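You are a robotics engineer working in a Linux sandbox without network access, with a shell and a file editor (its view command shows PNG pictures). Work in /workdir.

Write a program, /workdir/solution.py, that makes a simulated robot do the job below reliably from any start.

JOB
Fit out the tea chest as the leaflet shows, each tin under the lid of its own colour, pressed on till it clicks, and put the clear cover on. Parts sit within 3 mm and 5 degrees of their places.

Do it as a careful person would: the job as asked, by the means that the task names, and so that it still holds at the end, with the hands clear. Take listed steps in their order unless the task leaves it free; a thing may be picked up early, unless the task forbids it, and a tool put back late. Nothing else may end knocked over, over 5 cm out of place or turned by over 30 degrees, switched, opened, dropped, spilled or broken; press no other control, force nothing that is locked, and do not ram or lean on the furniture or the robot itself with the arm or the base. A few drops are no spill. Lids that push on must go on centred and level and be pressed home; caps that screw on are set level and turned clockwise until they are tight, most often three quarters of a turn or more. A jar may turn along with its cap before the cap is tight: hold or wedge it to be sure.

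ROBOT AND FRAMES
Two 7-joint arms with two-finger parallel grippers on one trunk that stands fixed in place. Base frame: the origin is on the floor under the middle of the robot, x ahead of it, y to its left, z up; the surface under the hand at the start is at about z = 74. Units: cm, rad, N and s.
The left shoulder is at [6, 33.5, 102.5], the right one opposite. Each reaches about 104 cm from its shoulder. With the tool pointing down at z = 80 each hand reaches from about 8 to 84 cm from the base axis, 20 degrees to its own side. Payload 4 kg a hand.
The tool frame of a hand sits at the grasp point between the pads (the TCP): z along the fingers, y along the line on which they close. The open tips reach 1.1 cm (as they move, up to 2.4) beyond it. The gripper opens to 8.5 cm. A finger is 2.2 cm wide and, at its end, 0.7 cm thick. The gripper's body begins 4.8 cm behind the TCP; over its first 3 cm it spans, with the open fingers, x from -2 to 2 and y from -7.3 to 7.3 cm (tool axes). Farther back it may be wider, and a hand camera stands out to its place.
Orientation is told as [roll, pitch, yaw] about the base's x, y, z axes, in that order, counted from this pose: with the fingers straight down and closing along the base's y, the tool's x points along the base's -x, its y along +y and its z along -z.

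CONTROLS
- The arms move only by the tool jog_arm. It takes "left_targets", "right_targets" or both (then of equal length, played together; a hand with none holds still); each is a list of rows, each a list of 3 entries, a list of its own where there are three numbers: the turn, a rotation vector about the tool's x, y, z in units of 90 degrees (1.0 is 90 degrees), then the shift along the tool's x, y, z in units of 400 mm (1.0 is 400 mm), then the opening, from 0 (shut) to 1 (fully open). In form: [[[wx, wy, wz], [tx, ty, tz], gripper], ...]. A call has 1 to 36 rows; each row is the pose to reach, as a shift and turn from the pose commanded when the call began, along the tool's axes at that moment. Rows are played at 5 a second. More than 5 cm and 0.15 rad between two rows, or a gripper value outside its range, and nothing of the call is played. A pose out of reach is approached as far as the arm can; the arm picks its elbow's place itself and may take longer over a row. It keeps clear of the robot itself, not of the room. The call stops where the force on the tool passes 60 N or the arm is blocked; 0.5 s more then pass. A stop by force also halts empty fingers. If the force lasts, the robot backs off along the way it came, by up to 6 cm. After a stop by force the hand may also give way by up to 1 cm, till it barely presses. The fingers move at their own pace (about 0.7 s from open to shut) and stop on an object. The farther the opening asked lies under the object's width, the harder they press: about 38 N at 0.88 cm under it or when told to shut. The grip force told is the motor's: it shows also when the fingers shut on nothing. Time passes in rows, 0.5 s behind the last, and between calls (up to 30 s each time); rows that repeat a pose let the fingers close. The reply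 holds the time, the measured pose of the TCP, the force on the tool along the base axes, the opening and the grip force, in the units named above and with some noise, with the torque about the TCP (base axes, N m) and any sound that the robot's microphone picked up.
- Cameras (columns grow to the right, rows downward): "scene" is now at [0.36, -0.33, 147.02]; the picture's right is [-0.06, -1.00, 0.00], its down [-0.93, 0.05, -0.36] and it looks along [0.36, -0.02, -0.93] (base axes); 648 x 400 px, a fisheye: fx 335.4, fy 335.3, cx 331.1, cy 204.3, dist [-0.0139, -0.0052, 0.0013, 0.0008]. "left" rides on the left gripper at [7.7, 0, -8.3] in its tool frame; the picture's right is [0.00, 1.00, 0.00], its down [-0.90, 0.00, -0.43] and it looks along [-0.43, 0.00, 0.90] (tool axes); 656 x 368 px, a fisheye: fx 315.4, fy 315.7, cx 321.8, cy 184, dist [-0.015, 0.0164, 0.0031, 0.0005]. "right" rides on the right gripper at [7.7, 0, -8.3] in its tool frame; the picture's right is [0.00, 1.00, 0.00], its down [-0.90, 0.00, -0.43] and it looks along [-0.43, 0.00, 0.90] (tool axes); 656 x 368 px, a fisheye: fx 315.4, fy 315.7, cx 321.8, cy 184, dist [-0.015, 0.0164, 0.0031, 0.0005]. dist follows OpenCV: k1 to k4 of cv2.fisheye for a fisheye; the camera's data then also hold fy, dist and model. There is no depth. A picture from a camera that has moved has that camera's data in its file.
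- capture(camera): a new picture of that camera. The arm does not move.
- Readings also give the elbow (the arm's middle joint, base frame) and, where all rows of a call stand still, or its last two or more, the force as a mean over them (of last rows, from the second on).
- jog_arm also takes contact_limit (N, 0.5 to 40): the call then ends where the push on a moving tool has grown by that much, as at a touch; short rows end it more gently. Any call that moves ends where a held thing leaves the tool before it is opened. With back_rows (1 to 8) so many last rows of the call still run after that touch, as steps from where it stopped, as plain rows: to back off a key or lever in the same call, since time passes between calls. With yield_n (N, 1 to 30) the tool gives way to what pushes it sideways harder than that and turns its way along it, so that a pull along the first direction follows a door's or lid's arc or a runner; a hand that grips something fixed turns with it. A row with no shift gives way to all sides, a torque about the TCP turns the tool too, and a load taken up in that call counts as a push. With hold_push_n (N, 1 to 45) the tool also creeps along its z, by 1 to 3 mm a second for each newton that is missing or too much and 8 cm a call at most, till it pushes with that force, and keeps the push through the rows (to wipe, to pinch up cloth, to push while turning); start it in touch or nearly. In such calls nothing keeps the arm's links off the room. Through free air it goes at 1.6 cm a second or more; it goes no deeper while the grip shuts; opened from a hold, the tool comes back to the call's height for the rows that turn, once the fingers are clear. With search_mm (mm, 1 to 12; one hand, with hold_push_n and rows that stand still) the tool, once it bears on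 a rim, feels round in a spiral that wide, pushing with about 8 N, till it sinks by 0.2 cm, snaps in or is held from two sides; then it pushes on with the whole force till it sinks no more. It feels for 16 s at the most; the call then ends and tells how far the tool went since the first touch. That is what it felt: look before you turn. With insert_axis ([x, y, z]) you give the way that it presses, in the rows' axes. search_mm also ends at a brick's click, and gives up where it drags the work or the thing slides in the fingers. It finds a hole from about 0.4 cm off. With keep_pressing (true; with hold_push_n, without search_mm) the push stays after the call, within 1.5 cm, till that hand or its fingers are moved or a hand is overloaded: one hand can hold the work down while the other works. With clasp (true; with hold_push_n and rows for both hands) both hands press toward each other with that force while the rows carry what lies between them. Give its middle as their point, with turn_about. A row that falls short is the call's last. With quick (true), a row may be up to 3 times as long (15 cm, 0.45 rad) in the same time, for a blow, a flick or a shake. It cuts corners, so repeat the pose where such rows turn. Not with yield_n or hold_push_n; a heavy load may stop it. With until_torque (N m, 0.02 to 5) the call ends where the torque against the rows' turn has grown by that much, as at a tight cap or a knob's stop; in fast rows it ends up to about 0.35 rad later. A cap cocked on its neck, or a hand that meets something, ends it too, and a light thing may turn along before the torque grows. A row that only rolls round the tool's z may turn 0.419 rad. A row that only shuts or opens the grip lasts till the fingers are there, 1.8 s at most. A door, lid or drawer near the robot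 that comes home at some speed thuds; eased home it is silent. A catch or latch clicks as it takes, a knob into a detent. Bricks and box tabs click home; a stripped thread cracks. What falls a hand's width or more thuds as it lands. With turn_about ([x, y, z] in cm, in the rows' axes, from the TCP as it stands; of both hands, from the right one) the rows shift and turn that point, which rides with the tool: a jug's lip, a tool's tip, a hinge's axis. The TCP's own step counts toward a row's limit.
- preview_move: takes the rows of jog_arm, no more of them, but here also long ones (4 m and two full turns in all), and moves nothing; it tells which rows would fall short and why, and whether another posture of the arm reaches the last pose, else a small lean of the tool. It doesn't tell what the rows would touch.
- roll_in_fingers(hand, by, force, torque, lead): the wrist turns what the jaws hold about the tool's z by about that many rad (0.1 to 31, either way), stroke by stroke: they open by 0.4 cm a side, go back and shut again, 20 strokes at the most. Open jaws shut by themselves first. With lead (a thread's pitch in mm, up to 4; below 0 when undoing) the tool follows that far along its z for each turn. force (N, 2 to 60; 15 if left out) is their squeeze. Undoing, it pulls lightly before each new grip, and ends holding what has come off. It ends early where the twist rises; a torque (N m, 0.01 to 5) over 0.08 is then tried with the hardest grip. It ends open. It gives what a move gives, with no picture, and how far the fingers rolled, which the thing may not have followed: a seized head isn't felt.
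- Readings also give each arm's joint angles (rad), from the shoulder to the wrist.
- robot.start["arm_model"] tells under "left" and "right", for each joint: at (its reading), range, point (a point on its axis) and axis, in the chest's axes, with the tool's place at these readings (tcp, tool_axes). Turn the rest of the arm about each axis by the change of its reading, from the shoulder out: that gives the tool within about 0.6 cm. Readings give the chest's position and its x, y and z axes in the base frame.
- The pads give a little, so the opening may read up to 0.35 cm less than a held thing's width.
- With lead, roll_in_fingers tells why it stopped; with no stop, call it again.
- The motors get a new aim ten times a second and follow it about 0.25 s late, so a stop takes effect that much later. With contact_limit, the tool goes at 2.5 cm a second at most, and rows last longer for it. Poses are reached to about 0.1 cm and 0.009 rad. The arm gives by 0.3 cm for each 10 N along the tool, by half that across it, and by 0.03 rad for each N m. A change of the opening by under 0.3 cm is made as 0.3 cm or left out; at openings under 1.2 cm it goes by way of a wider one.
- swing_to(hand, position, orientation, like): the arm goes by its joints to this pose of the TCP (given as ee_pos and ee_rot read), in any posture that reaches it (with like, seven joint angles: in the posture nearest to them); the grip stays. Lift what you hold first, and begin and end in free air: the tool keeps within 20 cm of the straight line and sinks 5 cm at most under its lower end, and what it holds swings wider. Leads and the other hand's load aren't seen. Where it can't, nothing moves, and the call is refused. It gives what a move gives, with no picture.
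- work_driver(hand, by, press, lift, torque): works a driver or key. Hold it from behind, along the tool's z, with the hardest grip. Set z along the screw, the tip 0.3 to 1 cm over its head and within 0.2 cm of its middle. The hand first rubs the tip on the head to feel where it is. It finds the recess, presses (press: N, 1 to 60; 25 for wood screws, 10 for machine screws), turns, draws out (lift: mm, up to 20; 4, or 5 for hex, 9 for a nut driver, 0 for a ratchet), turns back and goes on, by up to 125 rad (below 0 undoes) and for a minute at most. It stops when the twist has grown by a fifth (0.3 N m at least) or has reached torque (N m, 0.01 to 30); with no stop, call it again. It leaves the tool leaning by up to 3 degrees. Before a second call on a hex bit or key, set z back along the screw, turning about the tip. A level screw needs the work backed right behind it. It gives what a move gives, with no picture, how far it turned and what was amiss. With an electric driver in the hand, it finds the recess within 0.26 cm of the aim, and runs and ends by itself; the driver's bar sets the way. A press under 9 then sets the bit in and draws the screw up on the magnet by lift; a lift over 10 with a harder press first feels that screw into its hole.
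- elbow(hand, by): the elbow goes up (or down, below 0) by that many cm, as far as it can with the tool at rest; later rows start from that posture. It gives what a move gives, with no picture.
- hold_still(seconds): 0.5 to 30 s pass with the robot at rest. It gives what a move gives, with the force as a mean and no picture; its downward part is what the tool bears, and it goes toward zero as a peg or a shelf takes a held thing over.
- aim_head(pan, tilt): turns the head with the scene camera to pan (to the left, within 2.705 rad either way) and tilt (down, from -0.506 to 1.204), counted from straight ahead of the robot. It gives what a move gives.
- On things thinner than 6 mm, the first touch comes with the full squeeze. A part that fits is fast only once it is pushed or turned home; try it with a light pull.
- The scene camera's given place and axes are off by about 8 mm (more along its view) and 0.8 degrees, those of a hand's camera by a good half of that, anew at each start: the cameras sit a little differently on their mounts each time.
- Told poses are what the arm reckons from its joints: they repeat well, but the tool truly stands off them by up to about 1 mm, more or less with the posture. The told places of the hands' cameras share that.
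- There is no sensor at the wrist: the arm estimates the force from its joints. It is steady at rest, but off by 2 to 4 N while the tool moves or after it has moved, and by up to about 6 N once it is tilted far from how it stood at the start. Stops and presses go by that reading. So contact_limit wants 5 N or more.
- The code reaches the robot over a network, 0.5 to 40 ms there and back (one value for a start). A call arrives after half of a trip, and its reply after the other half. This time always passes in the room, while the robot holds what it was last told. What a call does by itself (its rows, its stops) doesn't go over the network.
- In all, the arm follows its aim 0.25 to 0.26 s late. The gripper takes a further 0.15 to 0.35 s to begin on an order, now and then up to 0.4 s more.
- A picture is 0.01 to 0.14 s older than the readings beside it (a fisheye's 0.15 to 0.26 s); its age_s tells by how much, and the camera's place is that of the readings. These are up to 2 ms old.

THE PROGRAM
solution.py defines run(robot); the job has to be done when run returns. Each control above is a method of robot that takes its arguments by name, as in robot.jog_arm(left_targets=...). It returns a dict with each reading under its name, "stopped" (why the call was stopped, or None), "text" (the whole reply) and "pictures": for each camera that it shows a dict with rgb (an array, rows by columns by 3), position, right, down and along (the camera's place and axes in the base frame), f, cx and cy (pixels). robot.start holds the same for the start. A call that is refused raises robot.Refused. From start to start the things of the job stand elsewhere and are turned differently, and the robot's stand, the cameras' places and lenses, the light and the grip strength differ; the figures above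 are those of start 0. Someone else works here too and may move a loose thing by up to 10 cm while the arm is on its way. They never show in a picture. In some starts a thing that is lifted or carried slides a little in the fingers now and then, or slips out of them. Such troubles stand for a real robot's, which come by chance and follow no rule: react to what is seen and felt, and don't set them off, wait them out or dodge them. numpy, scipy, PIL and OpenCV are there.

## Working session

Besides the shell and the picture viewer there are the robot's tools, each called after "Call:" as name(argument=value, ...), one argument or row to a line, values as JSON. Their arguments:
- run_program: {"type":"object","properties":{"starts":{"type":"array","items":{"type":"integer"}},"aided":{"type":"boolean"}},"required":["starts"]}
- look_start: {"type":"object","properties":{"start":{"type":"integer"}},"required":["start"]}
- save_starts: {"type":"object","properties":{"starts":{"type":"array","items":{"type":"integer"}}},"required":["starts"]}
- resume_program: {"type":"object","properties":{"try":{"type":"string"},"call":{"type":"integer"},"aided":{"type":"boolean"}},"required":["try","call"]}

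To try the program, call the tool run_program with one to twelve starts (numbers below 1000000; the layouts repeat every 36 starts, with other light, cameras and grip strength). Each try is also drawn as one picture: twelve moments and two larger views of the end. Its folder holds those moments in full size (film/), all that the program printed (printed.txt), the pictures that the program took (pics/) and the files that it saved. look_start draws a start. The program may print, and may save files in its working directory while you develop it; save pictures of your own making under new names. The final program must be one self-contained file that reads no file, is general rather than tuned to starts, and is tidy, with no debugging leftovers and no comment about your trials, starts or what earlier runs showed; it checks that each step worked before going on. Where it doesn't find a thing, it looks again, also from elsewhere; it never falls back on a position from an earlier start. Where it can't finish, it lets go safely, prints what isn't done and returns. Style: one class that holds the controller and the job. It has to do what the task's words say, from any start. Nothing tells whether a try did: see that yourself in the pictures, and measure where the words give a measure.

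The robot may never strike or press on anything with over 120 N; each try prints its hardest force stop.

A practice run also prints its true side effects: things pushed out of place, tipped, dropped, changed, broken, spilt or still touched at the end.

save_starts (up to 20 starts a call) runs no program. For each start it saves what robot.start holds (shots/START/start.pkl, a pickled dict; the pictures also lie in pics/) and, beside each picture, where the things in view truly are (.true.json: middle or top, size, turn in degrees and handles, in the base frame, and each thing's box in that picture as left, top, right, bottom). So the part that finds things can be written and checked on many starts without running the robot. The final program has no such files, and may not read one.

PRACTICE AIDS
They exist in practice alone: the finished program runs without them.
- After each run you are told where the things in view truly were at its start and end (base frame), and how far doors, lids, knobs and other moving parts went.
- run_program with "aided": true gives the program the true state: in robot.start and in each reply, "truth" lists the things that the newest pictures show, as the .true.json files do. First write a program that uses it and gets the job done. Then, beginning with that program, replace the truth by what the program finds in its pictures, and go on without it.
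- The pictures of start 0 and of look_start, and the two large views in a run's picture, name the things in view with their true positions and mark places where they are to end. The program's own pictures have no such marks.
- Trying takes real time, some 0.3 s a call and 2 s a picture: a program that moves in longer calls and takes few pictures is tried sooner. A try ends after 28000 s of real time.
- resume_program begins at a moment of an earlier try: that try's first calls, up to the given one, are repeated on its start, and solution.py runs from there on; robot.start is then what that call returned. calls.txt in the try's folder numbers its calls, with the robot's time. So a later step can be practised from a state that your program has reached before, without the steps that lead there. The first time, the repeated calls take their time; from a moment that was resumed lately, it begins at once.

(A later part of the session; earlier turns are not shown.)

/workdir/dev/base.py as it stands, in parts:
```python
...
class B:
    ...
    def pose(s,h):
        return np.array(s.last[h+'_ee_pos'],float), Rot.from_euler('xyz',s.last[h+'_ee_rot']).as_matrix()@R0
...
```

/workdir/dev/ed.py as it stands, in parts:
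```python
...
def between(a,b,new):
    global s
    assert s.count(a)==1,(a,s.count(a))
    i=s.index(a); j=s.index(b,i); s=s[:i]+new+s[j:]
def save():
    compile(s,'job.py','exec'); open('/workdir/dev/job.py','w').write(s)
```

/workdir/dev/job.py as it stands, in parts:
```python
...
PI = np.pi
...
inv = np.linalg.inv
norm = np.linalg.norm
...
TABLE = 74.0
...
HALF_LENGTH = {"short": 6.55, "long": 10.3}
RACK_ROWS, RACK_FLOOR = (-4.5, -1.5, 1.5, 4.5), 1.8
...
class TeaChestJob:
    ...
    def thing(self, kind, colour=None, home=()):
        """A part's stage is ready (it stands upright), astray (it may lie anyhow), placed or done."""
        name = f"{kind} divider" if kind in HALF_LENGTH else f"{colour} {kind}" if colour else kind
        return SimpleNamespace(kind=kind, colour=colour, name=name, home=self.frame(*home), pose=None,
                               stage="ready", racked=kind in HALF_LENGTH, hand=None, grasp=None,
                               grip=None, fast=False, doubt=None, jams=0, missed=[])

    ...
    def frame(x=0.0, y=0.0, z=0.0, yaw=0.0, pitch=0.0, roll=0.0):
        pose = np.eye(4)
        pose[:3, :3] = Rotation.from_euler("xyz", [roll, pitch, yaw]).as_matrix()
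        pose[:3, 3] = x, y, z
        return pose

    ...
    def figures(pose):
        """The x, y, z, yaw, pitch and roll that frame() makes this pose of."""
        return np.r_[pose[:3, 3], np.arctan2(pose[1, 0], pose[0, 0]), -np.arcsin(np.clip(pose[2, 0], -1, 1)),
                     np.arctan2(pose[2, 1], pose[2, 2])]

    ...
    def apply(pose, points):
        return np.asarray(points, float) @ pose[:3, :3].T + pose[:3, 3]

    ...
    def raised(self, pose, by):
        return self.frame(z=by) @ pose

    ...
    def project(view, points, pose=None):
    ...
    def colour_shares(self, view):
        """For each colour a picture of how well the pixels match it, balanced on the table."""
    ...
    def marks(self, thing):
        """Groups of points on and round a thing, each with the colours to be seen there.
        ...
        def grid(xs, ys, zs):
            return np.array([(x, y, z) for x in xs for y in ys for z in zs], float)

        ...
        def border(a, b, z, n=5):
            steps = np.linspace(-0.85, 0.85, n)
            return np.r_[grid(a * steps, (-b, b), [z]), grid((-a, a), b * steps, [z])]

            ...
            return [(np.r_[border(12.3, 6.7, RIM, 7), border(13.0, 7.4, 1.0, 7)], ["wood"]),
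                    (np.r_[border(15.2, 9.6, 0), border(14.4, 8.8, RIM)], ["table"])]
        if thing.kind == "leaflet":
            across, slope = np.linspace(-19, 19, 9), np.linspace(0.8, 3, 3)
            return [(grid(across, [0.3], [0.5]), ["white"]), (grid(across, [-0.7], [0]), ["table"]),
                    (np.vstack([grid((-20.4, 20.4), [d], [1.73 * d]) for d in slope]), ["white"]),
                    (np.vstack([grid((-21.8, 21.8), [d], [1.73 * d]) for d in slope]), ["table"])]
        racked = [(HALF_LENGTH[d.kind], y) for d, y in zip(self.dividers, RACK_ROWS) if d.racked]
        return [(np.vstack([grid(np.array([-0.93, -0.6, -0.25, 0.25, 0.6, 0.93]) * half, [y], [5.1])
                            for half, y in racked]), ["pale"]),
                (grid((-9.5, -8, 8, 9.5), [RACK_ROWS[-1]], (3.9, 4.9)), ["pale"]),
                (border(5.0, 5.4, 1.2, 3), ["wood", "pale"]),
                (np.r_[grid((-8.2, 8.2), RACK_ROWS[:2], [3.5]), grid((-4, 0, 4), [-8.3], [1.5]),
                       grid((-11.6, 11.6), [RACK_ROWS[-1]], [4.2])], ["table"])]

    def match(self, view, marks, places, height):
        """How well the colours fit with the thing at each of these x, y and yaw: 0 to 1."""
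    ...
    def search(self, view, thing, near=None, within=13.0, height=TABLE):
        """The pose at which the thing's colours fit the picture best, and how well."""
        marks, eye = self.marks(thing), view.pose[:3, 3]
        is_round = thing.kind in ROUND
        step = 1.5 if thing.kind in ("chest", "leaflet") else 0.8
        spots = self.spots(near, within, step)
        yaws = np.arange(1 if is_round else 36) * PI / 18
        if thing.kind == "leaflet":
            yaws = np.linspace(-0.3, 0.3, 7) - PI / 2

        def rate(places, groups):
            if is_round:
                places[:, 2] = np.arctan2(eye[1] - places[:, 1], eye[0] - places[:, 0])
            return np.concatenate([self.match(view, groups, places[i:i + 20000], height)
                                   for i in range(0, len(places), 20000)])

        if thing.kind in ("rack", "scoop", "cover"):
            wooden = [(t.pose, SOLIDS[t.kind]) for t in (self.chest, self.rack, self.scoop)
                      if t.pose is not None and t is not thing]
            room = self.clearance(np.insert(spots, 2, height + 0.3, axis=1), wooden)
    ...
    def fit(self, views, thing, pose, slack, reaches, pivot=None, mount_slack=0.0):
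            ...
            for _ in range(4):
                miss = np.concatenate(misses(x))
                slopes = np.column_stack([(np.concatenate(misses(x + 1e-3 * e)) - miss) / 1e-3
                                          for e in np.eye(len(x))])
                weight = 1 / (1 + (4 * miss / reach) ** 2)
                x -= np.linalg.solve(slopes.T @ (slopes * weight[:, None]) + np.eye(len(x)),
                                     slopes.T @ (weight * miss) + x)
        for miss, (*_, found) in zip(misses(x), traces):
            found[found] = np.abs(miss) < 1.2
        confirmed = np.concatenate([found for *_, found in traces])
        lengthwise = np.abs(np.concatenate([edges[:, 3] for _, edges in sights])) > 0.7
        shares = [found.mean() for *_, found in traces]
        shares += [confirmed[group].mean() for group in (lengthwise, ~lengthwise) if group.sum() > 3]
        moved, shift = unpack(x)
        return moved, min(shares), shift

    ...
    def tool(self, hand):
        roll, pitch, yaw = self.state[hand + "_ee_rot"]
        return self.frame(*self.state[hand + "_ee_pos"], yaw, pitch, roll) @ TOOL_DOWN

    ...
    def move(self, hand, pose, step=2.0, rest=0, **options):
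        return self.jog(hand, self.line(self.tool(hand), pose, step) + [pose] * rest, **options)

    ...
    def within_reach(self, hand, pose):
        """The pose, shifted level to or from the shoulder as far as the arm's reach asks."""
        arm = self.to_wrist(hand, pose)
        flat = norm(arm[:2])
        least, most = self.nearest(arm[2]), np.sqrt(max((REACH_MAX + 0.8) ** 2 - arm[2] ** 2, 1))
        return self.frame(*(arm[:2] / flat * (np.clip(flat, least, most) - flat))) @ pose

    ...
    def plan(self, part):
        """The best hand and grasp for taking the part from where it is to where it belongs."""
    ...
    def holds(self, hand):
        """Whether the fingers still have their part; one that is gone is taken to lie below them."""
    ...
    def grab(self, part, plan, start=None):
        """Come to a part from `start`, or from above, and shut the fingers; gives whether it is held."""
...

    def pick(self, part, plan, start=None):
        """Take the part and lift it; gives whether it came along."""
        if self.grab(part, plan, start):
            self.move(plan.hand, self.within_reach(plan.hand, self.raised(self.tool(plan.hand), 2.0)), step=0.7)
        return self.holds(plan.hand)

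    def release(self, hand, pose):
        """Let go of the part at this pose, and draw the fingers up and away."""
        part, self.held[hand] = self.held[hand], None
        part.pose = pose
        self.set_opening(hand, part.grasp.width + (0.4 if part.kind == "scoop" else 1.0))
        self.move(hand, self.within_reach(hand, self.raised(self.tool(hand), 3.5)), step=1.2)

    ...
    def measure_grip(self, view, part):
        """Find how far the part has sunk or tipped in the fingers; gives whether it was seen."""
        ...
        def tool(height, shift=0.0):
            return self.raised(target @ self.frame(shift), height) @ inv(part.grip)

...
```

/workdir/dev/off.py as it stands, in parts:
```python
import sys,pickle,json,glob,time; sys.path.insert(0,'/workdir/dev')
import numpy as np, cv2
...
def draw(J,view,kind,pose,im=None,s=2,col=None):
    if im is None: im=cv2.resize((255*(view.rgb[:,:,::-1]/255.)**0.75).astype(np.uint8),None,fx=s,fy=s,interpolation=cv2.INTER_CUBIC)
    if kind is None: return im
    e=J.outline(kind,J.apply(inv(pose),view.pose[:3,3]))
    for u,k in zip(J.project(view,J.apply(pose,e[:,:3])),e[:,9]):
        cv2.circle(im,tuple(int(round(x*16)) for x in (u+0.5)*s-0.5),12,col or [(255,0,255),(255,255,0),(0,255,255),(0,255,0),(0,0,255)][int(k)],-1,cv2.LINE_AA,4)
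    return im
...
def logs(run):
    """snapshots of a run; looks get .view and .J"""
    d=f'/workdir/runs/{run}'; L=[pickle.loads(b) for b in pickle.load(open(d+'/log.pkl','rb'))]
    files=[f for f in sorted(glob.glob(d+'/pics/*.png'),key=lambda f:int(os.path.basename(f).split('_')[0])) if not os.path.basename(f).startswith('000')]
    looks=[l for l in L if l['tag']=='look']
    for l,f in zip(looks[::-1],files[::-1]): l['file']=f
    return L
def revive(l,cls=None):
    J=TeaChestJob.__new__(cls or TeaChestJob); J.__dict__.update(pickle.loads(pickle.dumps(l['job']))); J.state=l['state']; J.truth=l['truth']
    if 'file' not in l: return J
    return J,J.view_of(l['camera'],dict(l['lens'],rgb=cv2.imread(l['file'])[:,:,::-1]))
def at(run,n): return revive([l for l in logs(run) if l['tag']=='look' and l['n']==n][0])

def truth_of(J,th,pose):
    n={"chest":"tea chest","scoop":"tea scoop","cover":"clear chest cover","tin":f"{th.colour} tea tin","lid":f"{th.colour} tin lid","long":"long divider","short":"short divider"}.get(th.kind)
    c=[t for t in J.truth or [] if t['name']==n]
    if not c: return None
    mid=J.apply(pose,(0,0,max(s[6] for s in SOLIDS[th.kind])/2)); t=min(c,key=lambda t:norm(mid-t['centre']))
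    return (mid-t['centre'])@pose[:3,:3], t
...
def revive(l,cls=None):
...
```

View /tmp/a.png

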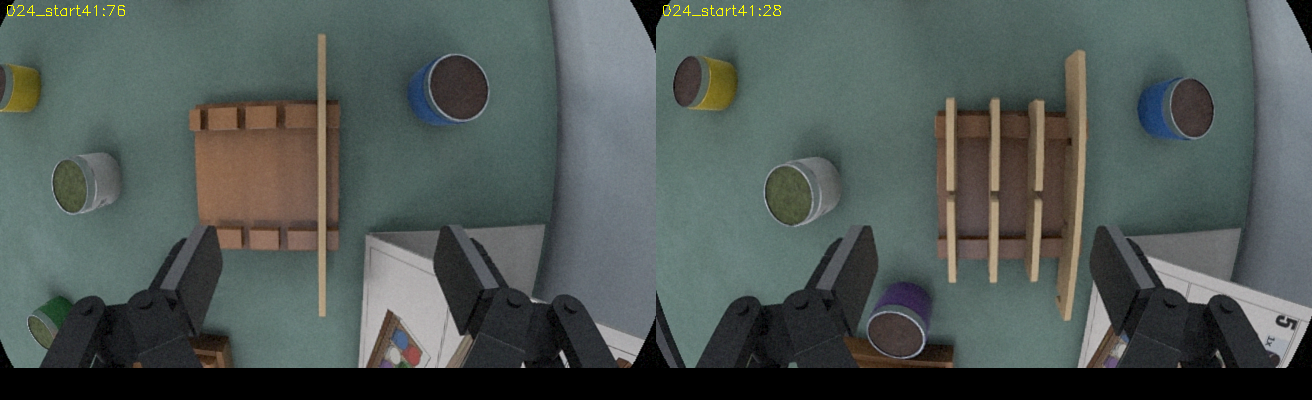

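```bash
cd /workdir && cp dev/job.py dev/job_v6.py && python3 - <<'E'
import sys; sys.path.insert(0,'/workdir/dev'); import ed; from ed import *
rep("""            yaws = np.linspace(-0.3, 0.3, 7) - PI / 2
""","""            yaws = np.linspace(-0.3, 0.3, 7) - PI / 2
        elif thing is self.rack and not self.dividers[0].racked:
            yaws = np.linspace(-0.7, 0.7, 9) + self.figures(thing.pose)[3]
""")
between('''    def pick(self, part, plan, start=None):''','''    def release(''','''    def pick(self, part, plan, start=None):
        """Take the part and lift it; gives whether it came along. If not, it is sought where it was."""
        before = part.pose, part.stage
        if self.grab(part, plan, start):
            self.move(plan.hand, self.within_reach(plan.hand, self.raised(self.tool(plan.hand), 2.0)), step=0.7)
        if not self.holds(plan.hand):
            part.pose, part.stage = before
        return self.held[plan.hand] is not None

''')
save()
E
cd dev; python3 - <<'E'
from off import *
J,v=at('024_start41',76)
p,s=J.search(v,J.rack,J.rack.pose[:3,3]); print(J.figures(p),s)
E
cd ..; dev/sum.sh 024_start37 024_start12 024_start13 024_start40; grep -n "=== purple tin" -A 45 runs/024_start37/log.txt | cut -c1-200
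```

```text
[65.28 29.84 74.   -2.36  0.    0.  ] 0.6290837224573862
#### 024_start37
   MISSED blue tin call 146
   purple tin (call 180) :: grip purple tin False change (0.00 0.00 0.00 | 0.0 -0.0 0.0)
   purple tin (call 180) :: grip purple tin False change (0.00 0.00 0.00 | 0.0 -0.0 -0.0)
   purple tin (call 180) :: grip purple tin False change (0.00 0.00 0.00 | 0.0 -0.0 0.0)
   purple tin (call 180) :: grip purple tin False change (-0.00 0.00 0.00 | 0.0 -0.0 -0.0)
   scoop (call 359) :: grip scoop False change (0.00 0.00 0.00 | 0.0 -0.0 0.0)
   scoop (call 359) :: grip scoop False change (0.00 0.00 0.00 | 0.0 0.0 0.0)
   scoop (call 359) :: grip scoop False change (0.00 0.00 0.00 | 0.0 0.0 0.0)
   scoop (call 359) :: grip scoop False change (0.00 0.00 0.00 | 0.0 -0.0 -0.0)
  blue tin@139 L6 .11; purple tin@180 L9 PD1 .12; red lid@214 L6 .19/.03; white lid@307 L6 .19/.07; scoop@359 L9 PD1 .15; inspect@393 L4 .01/.06/.13/.17/.05/.13/.12
#### 024_start12
   MISSED red tin call 98
   green lid (call 217) :: grip green lid False change (0.00 0.00 0.00 | 0.0 0.0 0.0)
   green lid (call 217) :: grip green lid False change (0.00 0.00 0.00 | 0.0 -0.0 0.0)
   green lid (call 217) :: grip green lid False change (0.00 0.00 0.00 | 0.0 -0.0 0.0)
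   green lid (call 217) :: grip green lid False change (0.00 0.00 0.00 | 0.0 -0.0 0.0)
  red tin@91 L6 .10; green lid@217 L9 PD1 .09; inspect@353 L4 .13/.07/.13/.03/.16/.18/.05
#### 024_start13
   LOST white tin call 164 at (46.99 28.98 92.48 | -27.1 -0.1 -179.6)
   FOUND white tin call 172 tilt 90 (41.63 30.25 76.58 | 34.9 90.0 -180.0) err[-0.51 -0.44 -0.02] truetilt 90
   FETCH left cost 0.8 w5.05 o7.4 g0.0 z[ 0.28  0.47 -0.84]
   FOUND white tin call 190 tilt 0 (54.07 21.08 74.00 | 75.1 0.0 0.0) err[-0.03  0.08  0.  ]
   scoop (call 393) :: grip scoop False change (0.00 0.00 0.00 | -0.0 -0.0 0.0)
  white tin@156 L13 PD1 .08; purple tin@206 L6 .18/.14; red lid@234 L6 .19/.07; blue lid@307 L6 .19/.04; purple lid@360 L6 .22/.05; scoop@393 L5 .05; inspect@412 L4 .09/.10/.11/.02/.09/.04/.04; cover@420 L6 PD1 .09
#### 024_start40
   LOST short divider call 51 at (73.04 20.41 90.33 | 81.8 0.1 179.8)
   FOUND short divider call 59 tilt 89 (74.16 22.55 77.09 | 89.6 -0.6 -89.4) err[-0.04 -0.14  0.01] -0.4deg truetilt 90
   FETCH left cost 10.5 w3.4 o4.6 g1.0 z[-0.01  0.01 -1.  ] pass 0.9
   FOUND short divider call 83 tilt 0 (36.00 -20.91 74.00 | 105.5 0.0 0.0) err[-0.    0.09  0.  ] 0.5deg
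   MISSED white tin call 203
  short@43 L13 PD1 .08; white tin@196 L6 .12; yellow lid@278 L6 .18/.14; inspect@386 L4 .09/.09/.11/.08/.09/.09/.04
394:=== purple tin (call 180)
395-    plan purple tin left cost 2.2 pick (78.38 5.64 80.55 | 169.1 17.2 0.0)
396-  [181] t328 approach>travel 20  L [80.4   5.39 87.11] [-0.002, 0.304, 2.952] F[-0.8, -1.9, 0.9] w8.52 g0.1
397-  [182] look left (approach)
398-    search purple tin 0.86 (76.96 5.88 74.00 | -8.7 0.0 0.0) err[-0.34  0.08  0.  ]
399-    fit purple tin 1.00 (77.24 5.78 74.00 | -8.7 -0.0 0.0) err[-0.06 -0.02  0.  ]
400-    fit purple tin 1.00 (77.25 5.78 74.00 | -8.7 -0.0 0.0) err[-0.05 -0.02  0.  ]
401-    plan purple tin left cost 1.6 pick (76.83 5.84 80.50 | 171.3 11.5 0.0)
402-  [183] t331 grab>travel 5  L [76.82  5.76 82.26] [0.002, 0.197, 2.991] F[-0.9, -3.2, 0.8] w6.91 g0.1
403-  [184] t332 grab>move 4 {'contact_limit': 10} L [76.87  5.87 80.56] [0.0, 0.204, 2.992] F[-0.3, -2.2, 1.5] w6.91 g0.1
404-  [185] t334 grab>set_opening 2  L [76.86  5.87 80.53] [0.002, 0.204, 2.992] F[-0.5, -2.1, 1.4] w4.85 g28.4
405-  [186] t335 pick>move 3  L [76.87  5.86 82.54] [0.002, 0.204, 2.992] F[0.2, -2.3, -0.2] w4.85 g28.5
406-  [187] t339 line_up>travel 16  L [49.94 -8.71 87.21] [0.005, 0.196, 2.641] F[1.1, -3.0, 2.4] w4.85 g28.5
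407-  [188] look left (line_up)
408-    fit purple tin 0.50 (50.19 -8.90 80.70 | 151.3 -0.8 0.3) err[-0.07 -0.   -0.  ] truetilt 1
409-    fit purple tin 0.50 (50.17 -8.88 80.67 | 151.3 -1.0 0.3) err[-0.08  0.01 -0.03] truetilt 1
410-    fit purple tin 0.29 (50.15 -8.87 80.60 | 151.3 -1.3 0.3) err[-0.1   0.01 -0.1 ] truetilt 1
411-    grip purple tin False change (0.00 0.00 0.00 | 0.0 -0.0 0.0)
412-    fit chest 0.97 (45.39 -6.94 74.00 | 16.3 -0.0 0.0) err[-0.01 -0.04  0.  ] 0.3deg
413-    fit chest 0.97 (45.39 -6.94 74.00 | 16.3 -0.0 0.0) err[-0.01 -0.04  0.  ] 0.3deg
414-  [189] t340 line_up>travel 5  L [49.97 -8.72 88.74] [0.0, 0.203, 2.641] F[0.9, -0.8, 0.3] w4.85 g28.1
415-  [190] look left (line_up)
416-    fit purple tin 0.50 (50.28 -8.90 82.23 | 151.3 -0.4 -0.0) err[-0.11 -0.01  0.03]
417-    fit purple tin 0.50 (50.26 -8.89 82.20 | 151.3 -0.6 -0.0) err[-0.12  0.   -0.  ]
418-    fit purple tin 0.43 (50.23 -8.89 82.14 | 151.3 -0.8 -0.0) err[-0.14 -0.   -0.06]
419-    grip purple tin False change (0.00 0.00 0.00 | 0.0 -0.0 -0.0)
420-    fit chest 0.96 (45.40 -6.95 74.00 | 16.4 -0.0 0.0) err[-0.   -0.05  0.  ] 0.4deg
421-    fit chest 0.97 (45.40 -6.95 74.00 | 16.3 -0.0 0.0) err[-0.   -0.05  0.  ] 0.3deg
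422-  [191] t342 line_up>travel 4  L [49.95 -8.7  90.25] [0.0, 0.201, 2.641] F[0.8, -3.0, 0.0] w4.85 g28.4
423-  [192] look left (line_up)
424-    fit purple tin 0.50 (50.25 -8.87 83.73 | 151.3 -0.5 -0.0) err[-0.03  0.02  0.03]
425-    fit purple tin 0.50 (50.23 -8.86 83.70 | 151.3 -0.7 -0.0) err[-0.05  0.03  0.  ]
426-    fit purple tin 0.21 (50.20 -8.86 83.64 | 151.3 -1.0 -0.0) err[-0.07  0.02 -0.06]
427-    grip purple tin False change (0.00 0.00 0.00 | 0.0 -0.0 0.0)
428-    fit chest 0.97 (45.38 -6.92 74.00 | 16.3 -0.0 0.0) err[-0.02 -0.02  0.  ] 0.3deg
429-    fit chest 0.97 (45.38 -6.92 74.00 | 16.3 -0.0 0.0) err[-0.02 -0.02  0.  ] 0.3deg
430-  [193] t343 line_up>travel 4  L [49.92 -8.69 91.75] [0.0, 0.203, 2.641] F[0.8, -3.8, 0.9] w4.85 g28.5
431-  [194] look left (line_up)
432-    fit purple tin 0.50 (50.23 -8.87 85.23 | 151.3 -0.4 -0.0) err[-0.06  0.02  0.03]
433-    fit purple tin 0.50 (50.21 -8.85 85.20 | 151.3 -0.6 -0.0) err[-0.07  0.04  0.  ]
434-    fit purple tin 0.29 (50.18 -8.85 85.15 | 151.3 -0.9 -0.0) err[-0.08  0.04 -0.05]
435-    grip purple tin False change (-0.00 0.00 0.00 | 0.0 -0.0 -0.0)
436-    fit chest 0.96 (45.40 -6.95 74.00 | 16.3 -0.0 0.0) err[-0.   -0.05  0.  ] 0.3deg
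437-    fit chest 0.96 (45.40 -6.95 74.00 | 16.3 -0.0 0.0) err[-0.   -0.05  0.  ] 0.3deg
438-  [195] t347 put_down>travel 14  L [50.61 21.07 85.17] [-0.007, 0.196, 2.88] F[0.4, -2.0, 0.1] w4.85 g28.3
439-  [196] t351 put_down>move 15 {'contact_limit': 12} L [50.67 21.11 80.54] [0.002, 0.202, 2.88] F[-0.5, -2.6, 2.2] w4.85 g28.2  !! stopped in row 15 (left hand): touch
```

```bash
cd /workdir/dev; cat t29.py; python3 - <<'E'
from off import *
J,v=at('024_start41',76)
m=J.marks(J.rack)
for pl in ([70.5,32,-PI/2],[79.64,31.8,PI/2],[65.28,29.84,-2.36]):
    print(pl,[round(float(J.match(v,[g],np.array([pl]),TABLE)[0]),2) for g in m])
sh=J.colour_shares(v)
for (x,y) in ((260,170),(321,80),(321,180),(321,290),(230,118),(230,238)):
    print((x,y),v.rgb[y,x],{k:round(float(s[y,x]),2) for k,s in sh.items() if s[y,x]>0.05})
E
```

```text
from off import *
run=sys.argv[1]; kind=sys.argv[2]; ims=[]
class T(TeaChestJob):
    def trace(self,view,edges,pose,camera,reach):
        r=super().trace(view,edges,pose,camera,reach); self.last[id(view)]=(edges,self.project(view,self.apply(pose,edges[:,:3]),camera),*r); return r
vs=[]
for n in sys.argv[3:]:
    J,v=revive([l for l in logs(run) if l['tag']=='look' and l['n']==int(n)][0],T); vs.append(v)
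J.last={}
for p in J.parts:
    if p.pose is None and p.grip is not None: p.pose=v.tool@p.grip
th=[t for t in [J.chest]+J.parts if t.name==kind][0]
print(J.fit_level(vs,th,th.pose,(4,3,2.5,2))[1])
for v in vs:
    im=draw(J,v,None,None); e,m,at,ac,f=J.last[id(v)]; ok=f&(norm(at-m,axis=1)<1.2)
    for u,o in zip(m,ok): cv2.circle(im,tuple(int(x) for x in (u+.5)*2),2,(0,255,0) if o else (0,0,255),-1)
    L=np.abs(e[:,3])>0.7; print(ok[L].mean(),L.sum(),ok[~L].mean(),(~L).sum()); ims.append(im)
cv2.imwrite('/tmp/a.png',cv2.resize(np.vstack(ims),None,fx=.75,fy=.75,interpolation=cv2.INTER_AREA))
[70.5, 32, -1.5707963267948966] [0.95, 0.93, 0.98, 0.95]
[79.64, 31.8, 1.5707963267948966] [0.94, 0.91, 0.45, 0.73]
[65.28, 29.84, -2.36] [0.48, 0.59, 0.66, 0.81]
(260, 170) [108.  73.  53.] {'wood': 0.76, 'pale': 0.23}
(321, 80) [118.  98.  74.] {'wood': 0.17, 'pale': 0.82}
(321, 180) [142. 116.  87.] {'pale': 0.96}
(321, 290) [152. 128.  98.] {'pale': 0.98}
(230, 118) [110.  77.  52.] {'wood': 0.81, 'pale': 0.18}
(230, 238) [114.  82.  62.] {'wood': 0.58, 'pale': 0.41}
```

```bash
cd /workdir && python3 - <<'E'
import sys; sys.path.insert(0,'/workdir/dev'); import ed; from ed import *
rep("""        step = 1.5 if thing.kind in ("chest", "leaflet") else 0.8
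        spots = self.spots(near, within, step)
        yaws = np.arange(1 if is_round else 36) * PI / 18
        if thing.kind == "leaflet":
            yaws = np.linspace(-0.3, 0.3, 7) - PI / 2
        elif thing is self.rack and not self.dividers[0].racked:
            yaws = np.linspace(-0.7, 0.7, 9) + self.figures(thing.pose)[3]
""","""        step = 1.5 if thing.kind in ("chest", "leaflet") else 0.8
        yaws = np.arange(1 if is_round else 36) * PI / 18
        if thing.kind == "leaflet":
            yaws = np.linspace(-0.3, 0.3, 7) - PI / 2
        elif thing is self.rack and not self.dividers[0].racked:
            step, yaws = 0.4, np.linspace(-0.7, 0.7, 21) + self.figures(thing.pose)[3]
        spots = self.spots(near, within, step)
""")
rep("""        return [(np.vstack([grid(np.array([-0.93, -0.6, -0.25, 0.25, 0.6, 0.93]) * half, [y], [5.1])
                            for half, y in racked]), ["pale"]),
                (grid((-9.5, -8, 8, 9.5), [RACK_ROWS[-1]], (3.9, 4.9)), ["pale"]),
                (border(5.0, 5.4, 1.2, 3), ["wood", "pale"]),
""","""        return [(border(5.0, 5.4, 1.2, 5), ["wood", "pale"]),
                (np.vstack([grid(np.array([-0.93, -0.6, -0.25, 0.25, 0.6, 0.93]) * half, [y], [5.1])
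                            for half, y in racked]), ["pale"]),
                (grid((-9.5, -8, 8, 9.5), [RACK_ROWS[-1]], (3.9, 4.9)), ["pale"]),
""")
save()
E
cd dev; cat > t31.py <<'E'
# rack search on recorded approach views and on head views
from off import *
rng=np.random.default_rng(0)
for run in sys.argv[1:]:
    out=[]
    L=logs(run)
    for k,l in enumerate(L):
        if l['tag']!='look' or l['n']>90: continue
        if l['who']=='approach' or l['n']==7:
            J,v=revive(l)
            if not J.dividers[3].racked: continue
            lg=[t for t in J.truth if t['name']=='long divider']
            if not lg: continue
            t0=time.time()
            if l['n']==7:
                J.leaflet.pose=J.search(v,J.leaflet)[0]; J.chest.pose=J.search(v,J.chest)[0]; t0=time.time()
                p,s=J.search(v,J.rack)
            else:
                J.rack.pose=J.rack.pose@J.frame(*rng.uniform(-7,7,2),0,rng.uniform(-.4,.4))
                p,s=J.search(v,J.rack,J.rack.pose[:3,3])
            e=norm((p@J.frame(0,4.5))[:2,3]-lg[0]['centre'][:2])
            if l['n']==7: y0=J.figures(p)[3]
            out.append(f"{s:.2f}/{e:.1f}/{np.degrees((J.figures(p)[3]-y0+PI)%(2*PI)-PI):.0f}/{time.time()-t0:.1f}s")
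    print(run,*out)
E
python3 t31.py $(ls ../runs | grep -E "^02[34]")
```

```text
023_start36 0.80/2.9/0/0.2s 0.87/0.1/-3/0.5s 0.93/0.2/-2/0.7s 0.94/0.1/-3/0.7s 0.92/0.3/-2/0.6s
023_start39 0.82/1.0/0/0.2s 0.91/0.3/-1/0.7s 0.93/0.3/-1/0.8s 0.92/0.4/-2/0.7s 0.95/0.1/-1/0.7s
023_start42 0.80/1.7/0/0.2s 0.86/0.2/-2/0.6s 0.93/0.3/-2/0.8s 0.95/0.3/-2/0.7s 0.96/0.5/-2/0.6s
023_start43 0.84/2.1/0/0.2s 0.87/0.3/-4/0.7s 0.95/0.2/-2/0.8s 0.94/0.4/-1/0.8s 0.95/0.4/-1/0.7s
023_start44 0.82/1.3/0/0.2s 0.86/0.3/-1/0.7s 0.95/0.2/-1/0.8s
023_start45 0.80/1.3/0/0.2s 0.92/0.4/-1/0.6s 0.93/0.4/1/0.8s 0.95/0.2/0/0.8s 0.97/0.0/-0/0.7s
023_start46 0.84/2.3/0/0.3s 0.93/0.4/-0/0.7s 0.94/0.4/-1/0.8s 0.96/0.5/-0/0.8s 0.96/0.5/-1/0.8s
023_start47 0.84/2.3/0/0.3s 0.87/0.1/0/0.7s 0.96/0.2/0/0.8s 0.95/0.1/0/0.8s 0.96/0.0/0/0.8s
024_start12 0.82/1.5/0/0.3s 0.88/0.2/0/0.7s 0.93/0.3/1/0.8s 0.93/0.2/1/0.8s 0.95/0.1/1/0.7s
024_start13 0.83/1.2/0/0.2s 0.87/0.0/-1/0.6s 0.94/0.2/2/0.8s 0.95/0.2/1/0.8s 0.97/0.3/0/0.7s
024_start14 0.83/1.5/0/0.3s 0.90/0.5/-3/0.7s 0.93/0.5/-1/0.8s 0.94/0.3/-1/0.8s 0.96/0.2/-1/0.7s
024_start37 0.82/1.8/0/0.2s 0.92/0.2/0/0.7s 0.95/0.5/1/0.8s 0.96/0.4/0/0.8s 0.97/0.2/0/0.7s
024_start38 0.84/3.2/0/0.2s 0.87/0.4/-1/0.7s 0.94/0.4/-0/0.8s 0.94/0.3/1/0.8s 0.93/0.0/0/0.7s
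024_start40 0.84/0.4/0/0.2s 0.88/0.2/1/0.7s 0.94/0.1/1/0.8s 0.00/21.4/-27/0.7s
024_start41 0.82/1.9/0/0.2s 0.93/0.2/0/0.7s 0.93/0.1/1/0.8s 0.94/0.4/0/0.8s 0.95/0.0/1/0.8s
024_start44 0.86/0.3/-29/0.7s 0.95/0.3/-27/0.8s 0.96/0.4/-28/0.7s 0.96/0.2/-27/0.7s
```

```bash
cd /workdir/dev; cat > t32.py <<'E'
# overlay of the grip measurement: run:call ...
from off import *
class T(TeaChestJob):
    def trace(self,view,edges,pose,camera,reach):
        r=super().trace(view,edges,pose,camera,reach); self.last=(edges,self.project(view,self.apply(pose,edges[:,:3]),camera),*r); return r
    def fit(self,*a,**k):
        r=super().fit(*a,**k); self.tries.append((r[1],self.last,r[0])); return r
ims=[]
for a in sys.argv[1:]:
    run,n=a.split(':'); J,v=revive([l for l in logs(run) if l['tag']=='look' and l['n']==int(n)][0],T); J.tries=[]
    part=J.held[v.camera]; held=v.tool@part.grip; ok=J.measure_grip(v,part)
    s,(e,m,at,ac,f),pose=max(J.tries,key=lambda t:t[0]); good=f&(norm(at-m,axis=1)<1.2); L=np.abs(e[:,3])>0.7
    print(a,part.name,ok,[round(t[0],2) for t in J.tries],good[L].sum(),L.sum(),good[~L].sum(),(~L).sum(),'truth',truth_of(J,part,held))
    im=draw(J,v,None,None,s=3)
    for u,o in zip(m,good): cv2.circle(im,tuple(int(x) for x in (u+.5)*3),2,(0,255,0) if o else (0,0,255),-1)
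    c=(m.mean(0)*3).astype(int); x0=np.clip(c[0]-330,0,im.shape[1]-660); y0=np.clip(c[1]-300,0,im.shape[0]-600)
    ims.append(im[y0:y0+600,x0:x0+660])
if len(ims)%2: ims.append(0*ims[0])
cv2.imwrite('/tmp/a.png',np.vstack([np.hstack(ims[i:i+2]) for i in range(0,len(ims),2)]))
E
grep -B4 "grip scoop False" ../runs/024_start37/log.txt | grep look | head -2;  grep -B6 "grip green lid False" ../runs/024_start12/log.txt | grep look | head -2; grep -B4 "grip scoop False" ../runs/024_start13/log.txt | grep look | head -2
```

```text
  [367] look right (line_up)
  [369] look right (line_up)
  [225] look right (line_up)
  [227] look right (line_up)
  [402] look left (line_up)
```

```bash
cd /workdir/dev; python3 t32.py 024_start37:188 024_start37:367 024_start12:225 024_start13:402
```

```text
024_start37:188 purple tin False [np.float64(0.5), np.float64(0.5), np.float64(0.29)] 6 12 11 22 truth (array([ 0.05,  0.03, -0.02]), {'name': 'purple tea tin', 'centre': [50.3, -8.9, 83.3], 'size': [5.2, 5.2, 5.2], 'yaw': -164.0, 'tilt': 1, 'foot_top_z': [80.7, 85.9]})Traceback (most recent call last):
  File "/workdir/dev/t32.py", line 11, in <module>
    part=J.held[v.camera]; held=v.tool@part.grip; ok=J.measure_grip(v,part)
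                                                     ~~~~~~~~~~~~~~^^^^^^^^
  File "/workdir/dev/job.py", line 1462, in measure_grip
    pose, share, _ = self.fit([view], part, self.raised(held, -sunk),
                     ~~~~~~~~^^^^^^^^^^^^^^^^^^^^^^^^^^^^^^^^^^^^^^^^
                              (0.015, 0.2, 0.15, 0, 0.01, 0), (10, 6, 4, 3), pivot)
                              ^^^^^^^^^^^^^^^^^^^^^^^^^^^^^^^^^^^^^^^^^^^^^^^^^^^^^
  File "/workdir/dev/t32.py", line 7, in fit
    r=super().fit(*a,**k); self.tries.append((r[1],self.last,r[0])); return r
                                                   ^^^^^^^^^
AttributeError: 'T' object has no attribute 'last'
```

View /tmp/a.png

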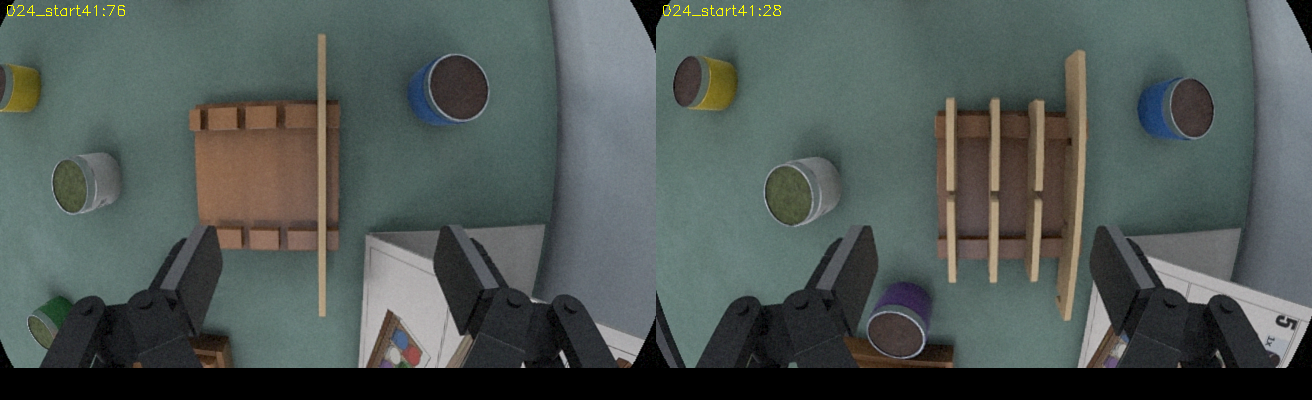

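```bash
cd /workdir/dev; sed -i 's/J.tries=\[\]/J.tries=[]; J.last=None/' t32.py; python3 - <<'E'
s=open('/workdir/dev/t32.py').read()
s=s.replace("    s,(e,m,at,ac,f),pose=max","    if J.last is None:\n        print(a,'no edges',truth_of(J,part,held),J.figures(held)); ims.append(cv2.resize(draw(J,v,part.kind,held),(1070,600))[:,205:865]); continue\n    s,(e,m,at,ac,f),pose=max")
open('/workdir/dev/t32.py','w').write(s)
E
python3 t32.py 024_start37:188 024_start37:367 024_start12:225 024_start13:402
```

```text
024_start37:188 purple tin False [np.float64(0.5), np.float64(0.5), np.float64(0.29)] 6 12 11 22 truth (array([ 0.05,  0.03, -0.02]), {'name': 'purple tea tin', 'centre': [50.3, -8.9, 83.3], 'size': [5.2, 5.2, 5.2], 'yaw': -164.0, 'tilt': 1, 'foot_top_z': [80.7, 85.9]})
024_start37:367 no edges (array([-0.04,  0.03,  0.02]), {'name': 'tea scoop', 'centre': [55.0, -3.5, 83.2], 'size': [2.9, 10.0, 2.2], 'yaw': 16.0, 'tilt': 16, 'foot_top_z': [80.8, 85.7]}) [55.06 -3.85 82.17  1.86  0.29  0.01]
024_start12:225 green lid False [np.float64(0.29), np.float64(0.45), np.float64(0.31)] 10 13 13 33 truth (array([-0.16,  0.12,  0.04]), {'name': 'green tin lid', 'centre': [57.3, 4.1, 84.1], 'size': [5.5, 5.5, 1.3], 'yaw': 159.0, 'tilt': 1, 'foot_top_z': [83.4, 84.8]})
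024_start13:402 scoop False [np.float64(0.5)] 20 40 11 15 truth (array([0.06, 0.03, 0.06]), {'name': 'tea scoop', 'centre': [40.8, 3.1, 83.1], 'size': [2.9, 10.0, 2.2], 'yaw': 174.0, 'tilt': 17, 'foot_top_z': [80.7, 85.6]})
```

View /tmp/a.png

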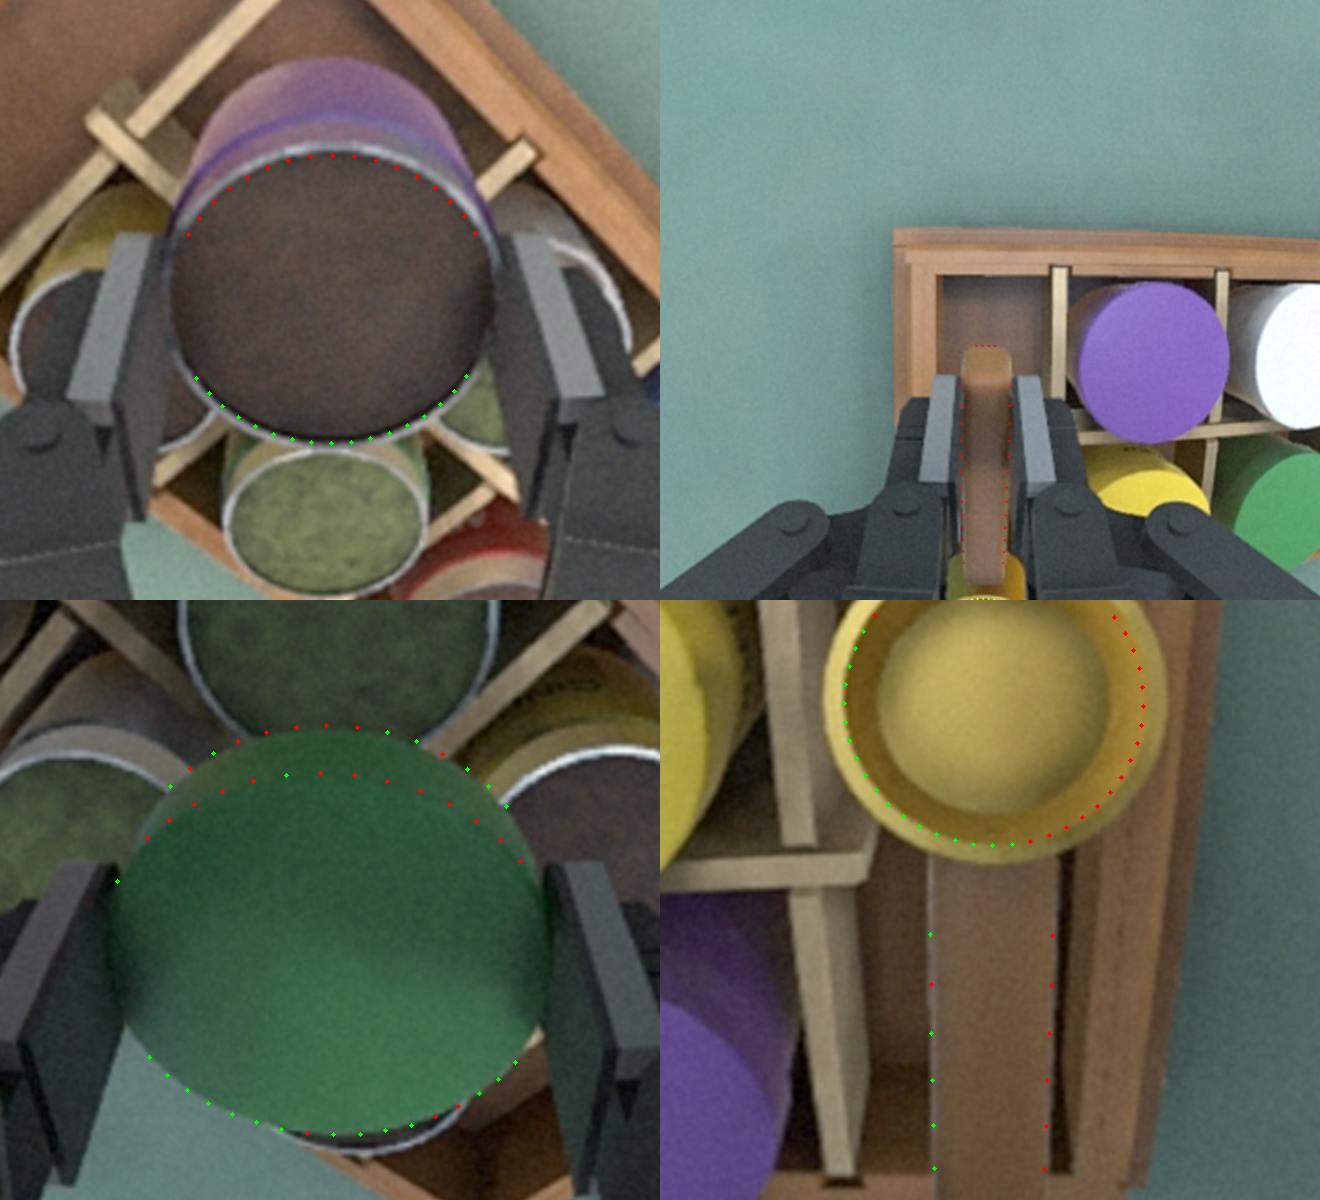

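```bash
cd /workdir/dev; cat > t33.py <<'E'
# grip measurements on recorded line_up views
from off import *
class T(TeaChestJob):
    def fit(self,*a,**k):
        r=super().fit(*a,**k); self.tries.append(r[1]); return r
rows=[]
for run in sys.argv[1:]:
    for l in logs(run):
        if l['tag']!='look' or l['who']!='line_up': continue
        J,v=revive(l,T); J.tries=[]; part=J.held[v.camera]
        if part.kind in HALF_LENGTH: continue
        held=v.tool@part.grip; t0=truth_of(J,part,held); ok=J.measure_grip(v,part); new=v.tool@part.grip; t1=truth_of(J,part,new)
        ch=J.figures(inv(held)@new)
        rows.append((part.kind,ok,max(J.tries),norm(t0[0]) if t0 else np.nan,norm(t1[0]) if t1 else np.nan))
        if not ok or norm(ch[:3])>0.3 or (t1 and norm(t1[0])>0.25) or max(J.tries)<0.6: print(run,l['n'],part.name,ok,np.array(J.tries),'change',ch[:3],np.degrees(ch[4]).round(1),'err',t0 and t0[0],t1 and t1[0])
for k in ('tin','lid','scoop','cover'):
    r=np.array([x[1:] for x in rows if x[0]==k],float); print(k,len(r),'ok',r[:,0].mean().round(3),'share pct',np.percentile(r[:,1],(2,10,50)),'err before/after',np.nanmean(r[:,2]).round(3),np.nanmean(r[:,3]).round(3),'max',np.nanmax(r[:,2]).round(2),np.nanmax(r[:,3]).round(2))
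E
R=$(ls ../runs | grep -E "^02[34]"); python3 t33.py $R | tail -4
cd ..; python3 - <<'E'
import sys; sys.path.insert(0,'/workdir/dev'); import ed; from ed import *
rep("found[found] = np.abs(miss) < 1.2","found[found] = np.abs(miss) < 0.6 * reaches[-1]")
rep("(10, 6, 4, 3), pivot)","(10, 6, 4, 4), pivot)")
save()
E
cd dev; python3 t33.py $R
```

```text
tin 88 ok 0.955 share pct [0.5  0.75 0.95] err before/after 0.088 0.104 max 0.38 0.21
lid 89 ok 0.944 share pct [0.45 0.58 0.71] err before/after 0.109 0.115 max 0.57 0.92
scoop 19 ok 0.737 share pct [0.   0.   0.69] err before/after 0.086 0.095 max 0.17 0.23
cover 20 ok 0.95 share pct [0.59 0.81 1.  ] err before/after 0.135 0.133 max 0.69 0.47
023_start39 234 green lid True [0.71 0.42 0.36] change [0.01 0.   0.57] 0.0 err [-0.05 -0.01 -0.57] [-0.04 -0.01  0.  ]
023_start45 197 red lid True [0.73 0.73 0.64] change [ 0.01 -0.    0.26] 0.4 err [-0.19 -0.04 -0.07] [-0.17 -0.04  0.19]
024_start12 225 green lid True [0.67 0.73 0.46] change [0.01 0.   0.16] 0.6 err [-0.16  0.12  0.04] [-0.15  0.12  0.19]
024_start37 367 scoop False [0.] change [-0.  0.  0.] -0.0 err [-0.04  0.03  0.02] [-0.04  0.03  0.02]
024_start37 369 scoop False [0.] change [ 0.  0. -0.] -0.0 err [0.   0.02 0.  ] [0.   0.02 0.  ]
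024_start37 371 scoop False [0.] change [0. 0. 0.] 0.0 err [-0.01  0.04 -0.01] [-0.01  0.04 -0.01]
024_start37 373 scoop False [0.] change [ 0. -0.  0.] -0.0 err [ 0.07  0.03 -0.01] [ 0.07  0.03 -0.01]
024_start37 410 cover True [1. 1. 1.] change [ 0.    0.03 -0.42] 0.0 err [ 0.02 -0.23 -0.  ] [ 0.02 -0.21 -0.42]
024_start38 356 cover True [0.5 0.5 1. ] change [-0.    0.   -0.72] -0.0 err [ 0.04 -0.    0.69] [ 0.04 -0.   -0.03]
tin 88 ok 1.0 share pct [0.74 0.86 1.  ] err before/after 0.088 0.106 max 0.38 0.21
lid 89 ok 1.0 share pct [0.63 0.71 0.79] err before/after 0.109 0.103 max 0.57 0.27
scoop 19 ok 0.789 share pct [0.   0.   0.88] err before/after 0.086 0.099 max 0.17 0.23
cover 20 ok 1.0 share pct [0.91 0.95 1.  ] err before/after 0.135 0.14 max 0.69 0.47
```

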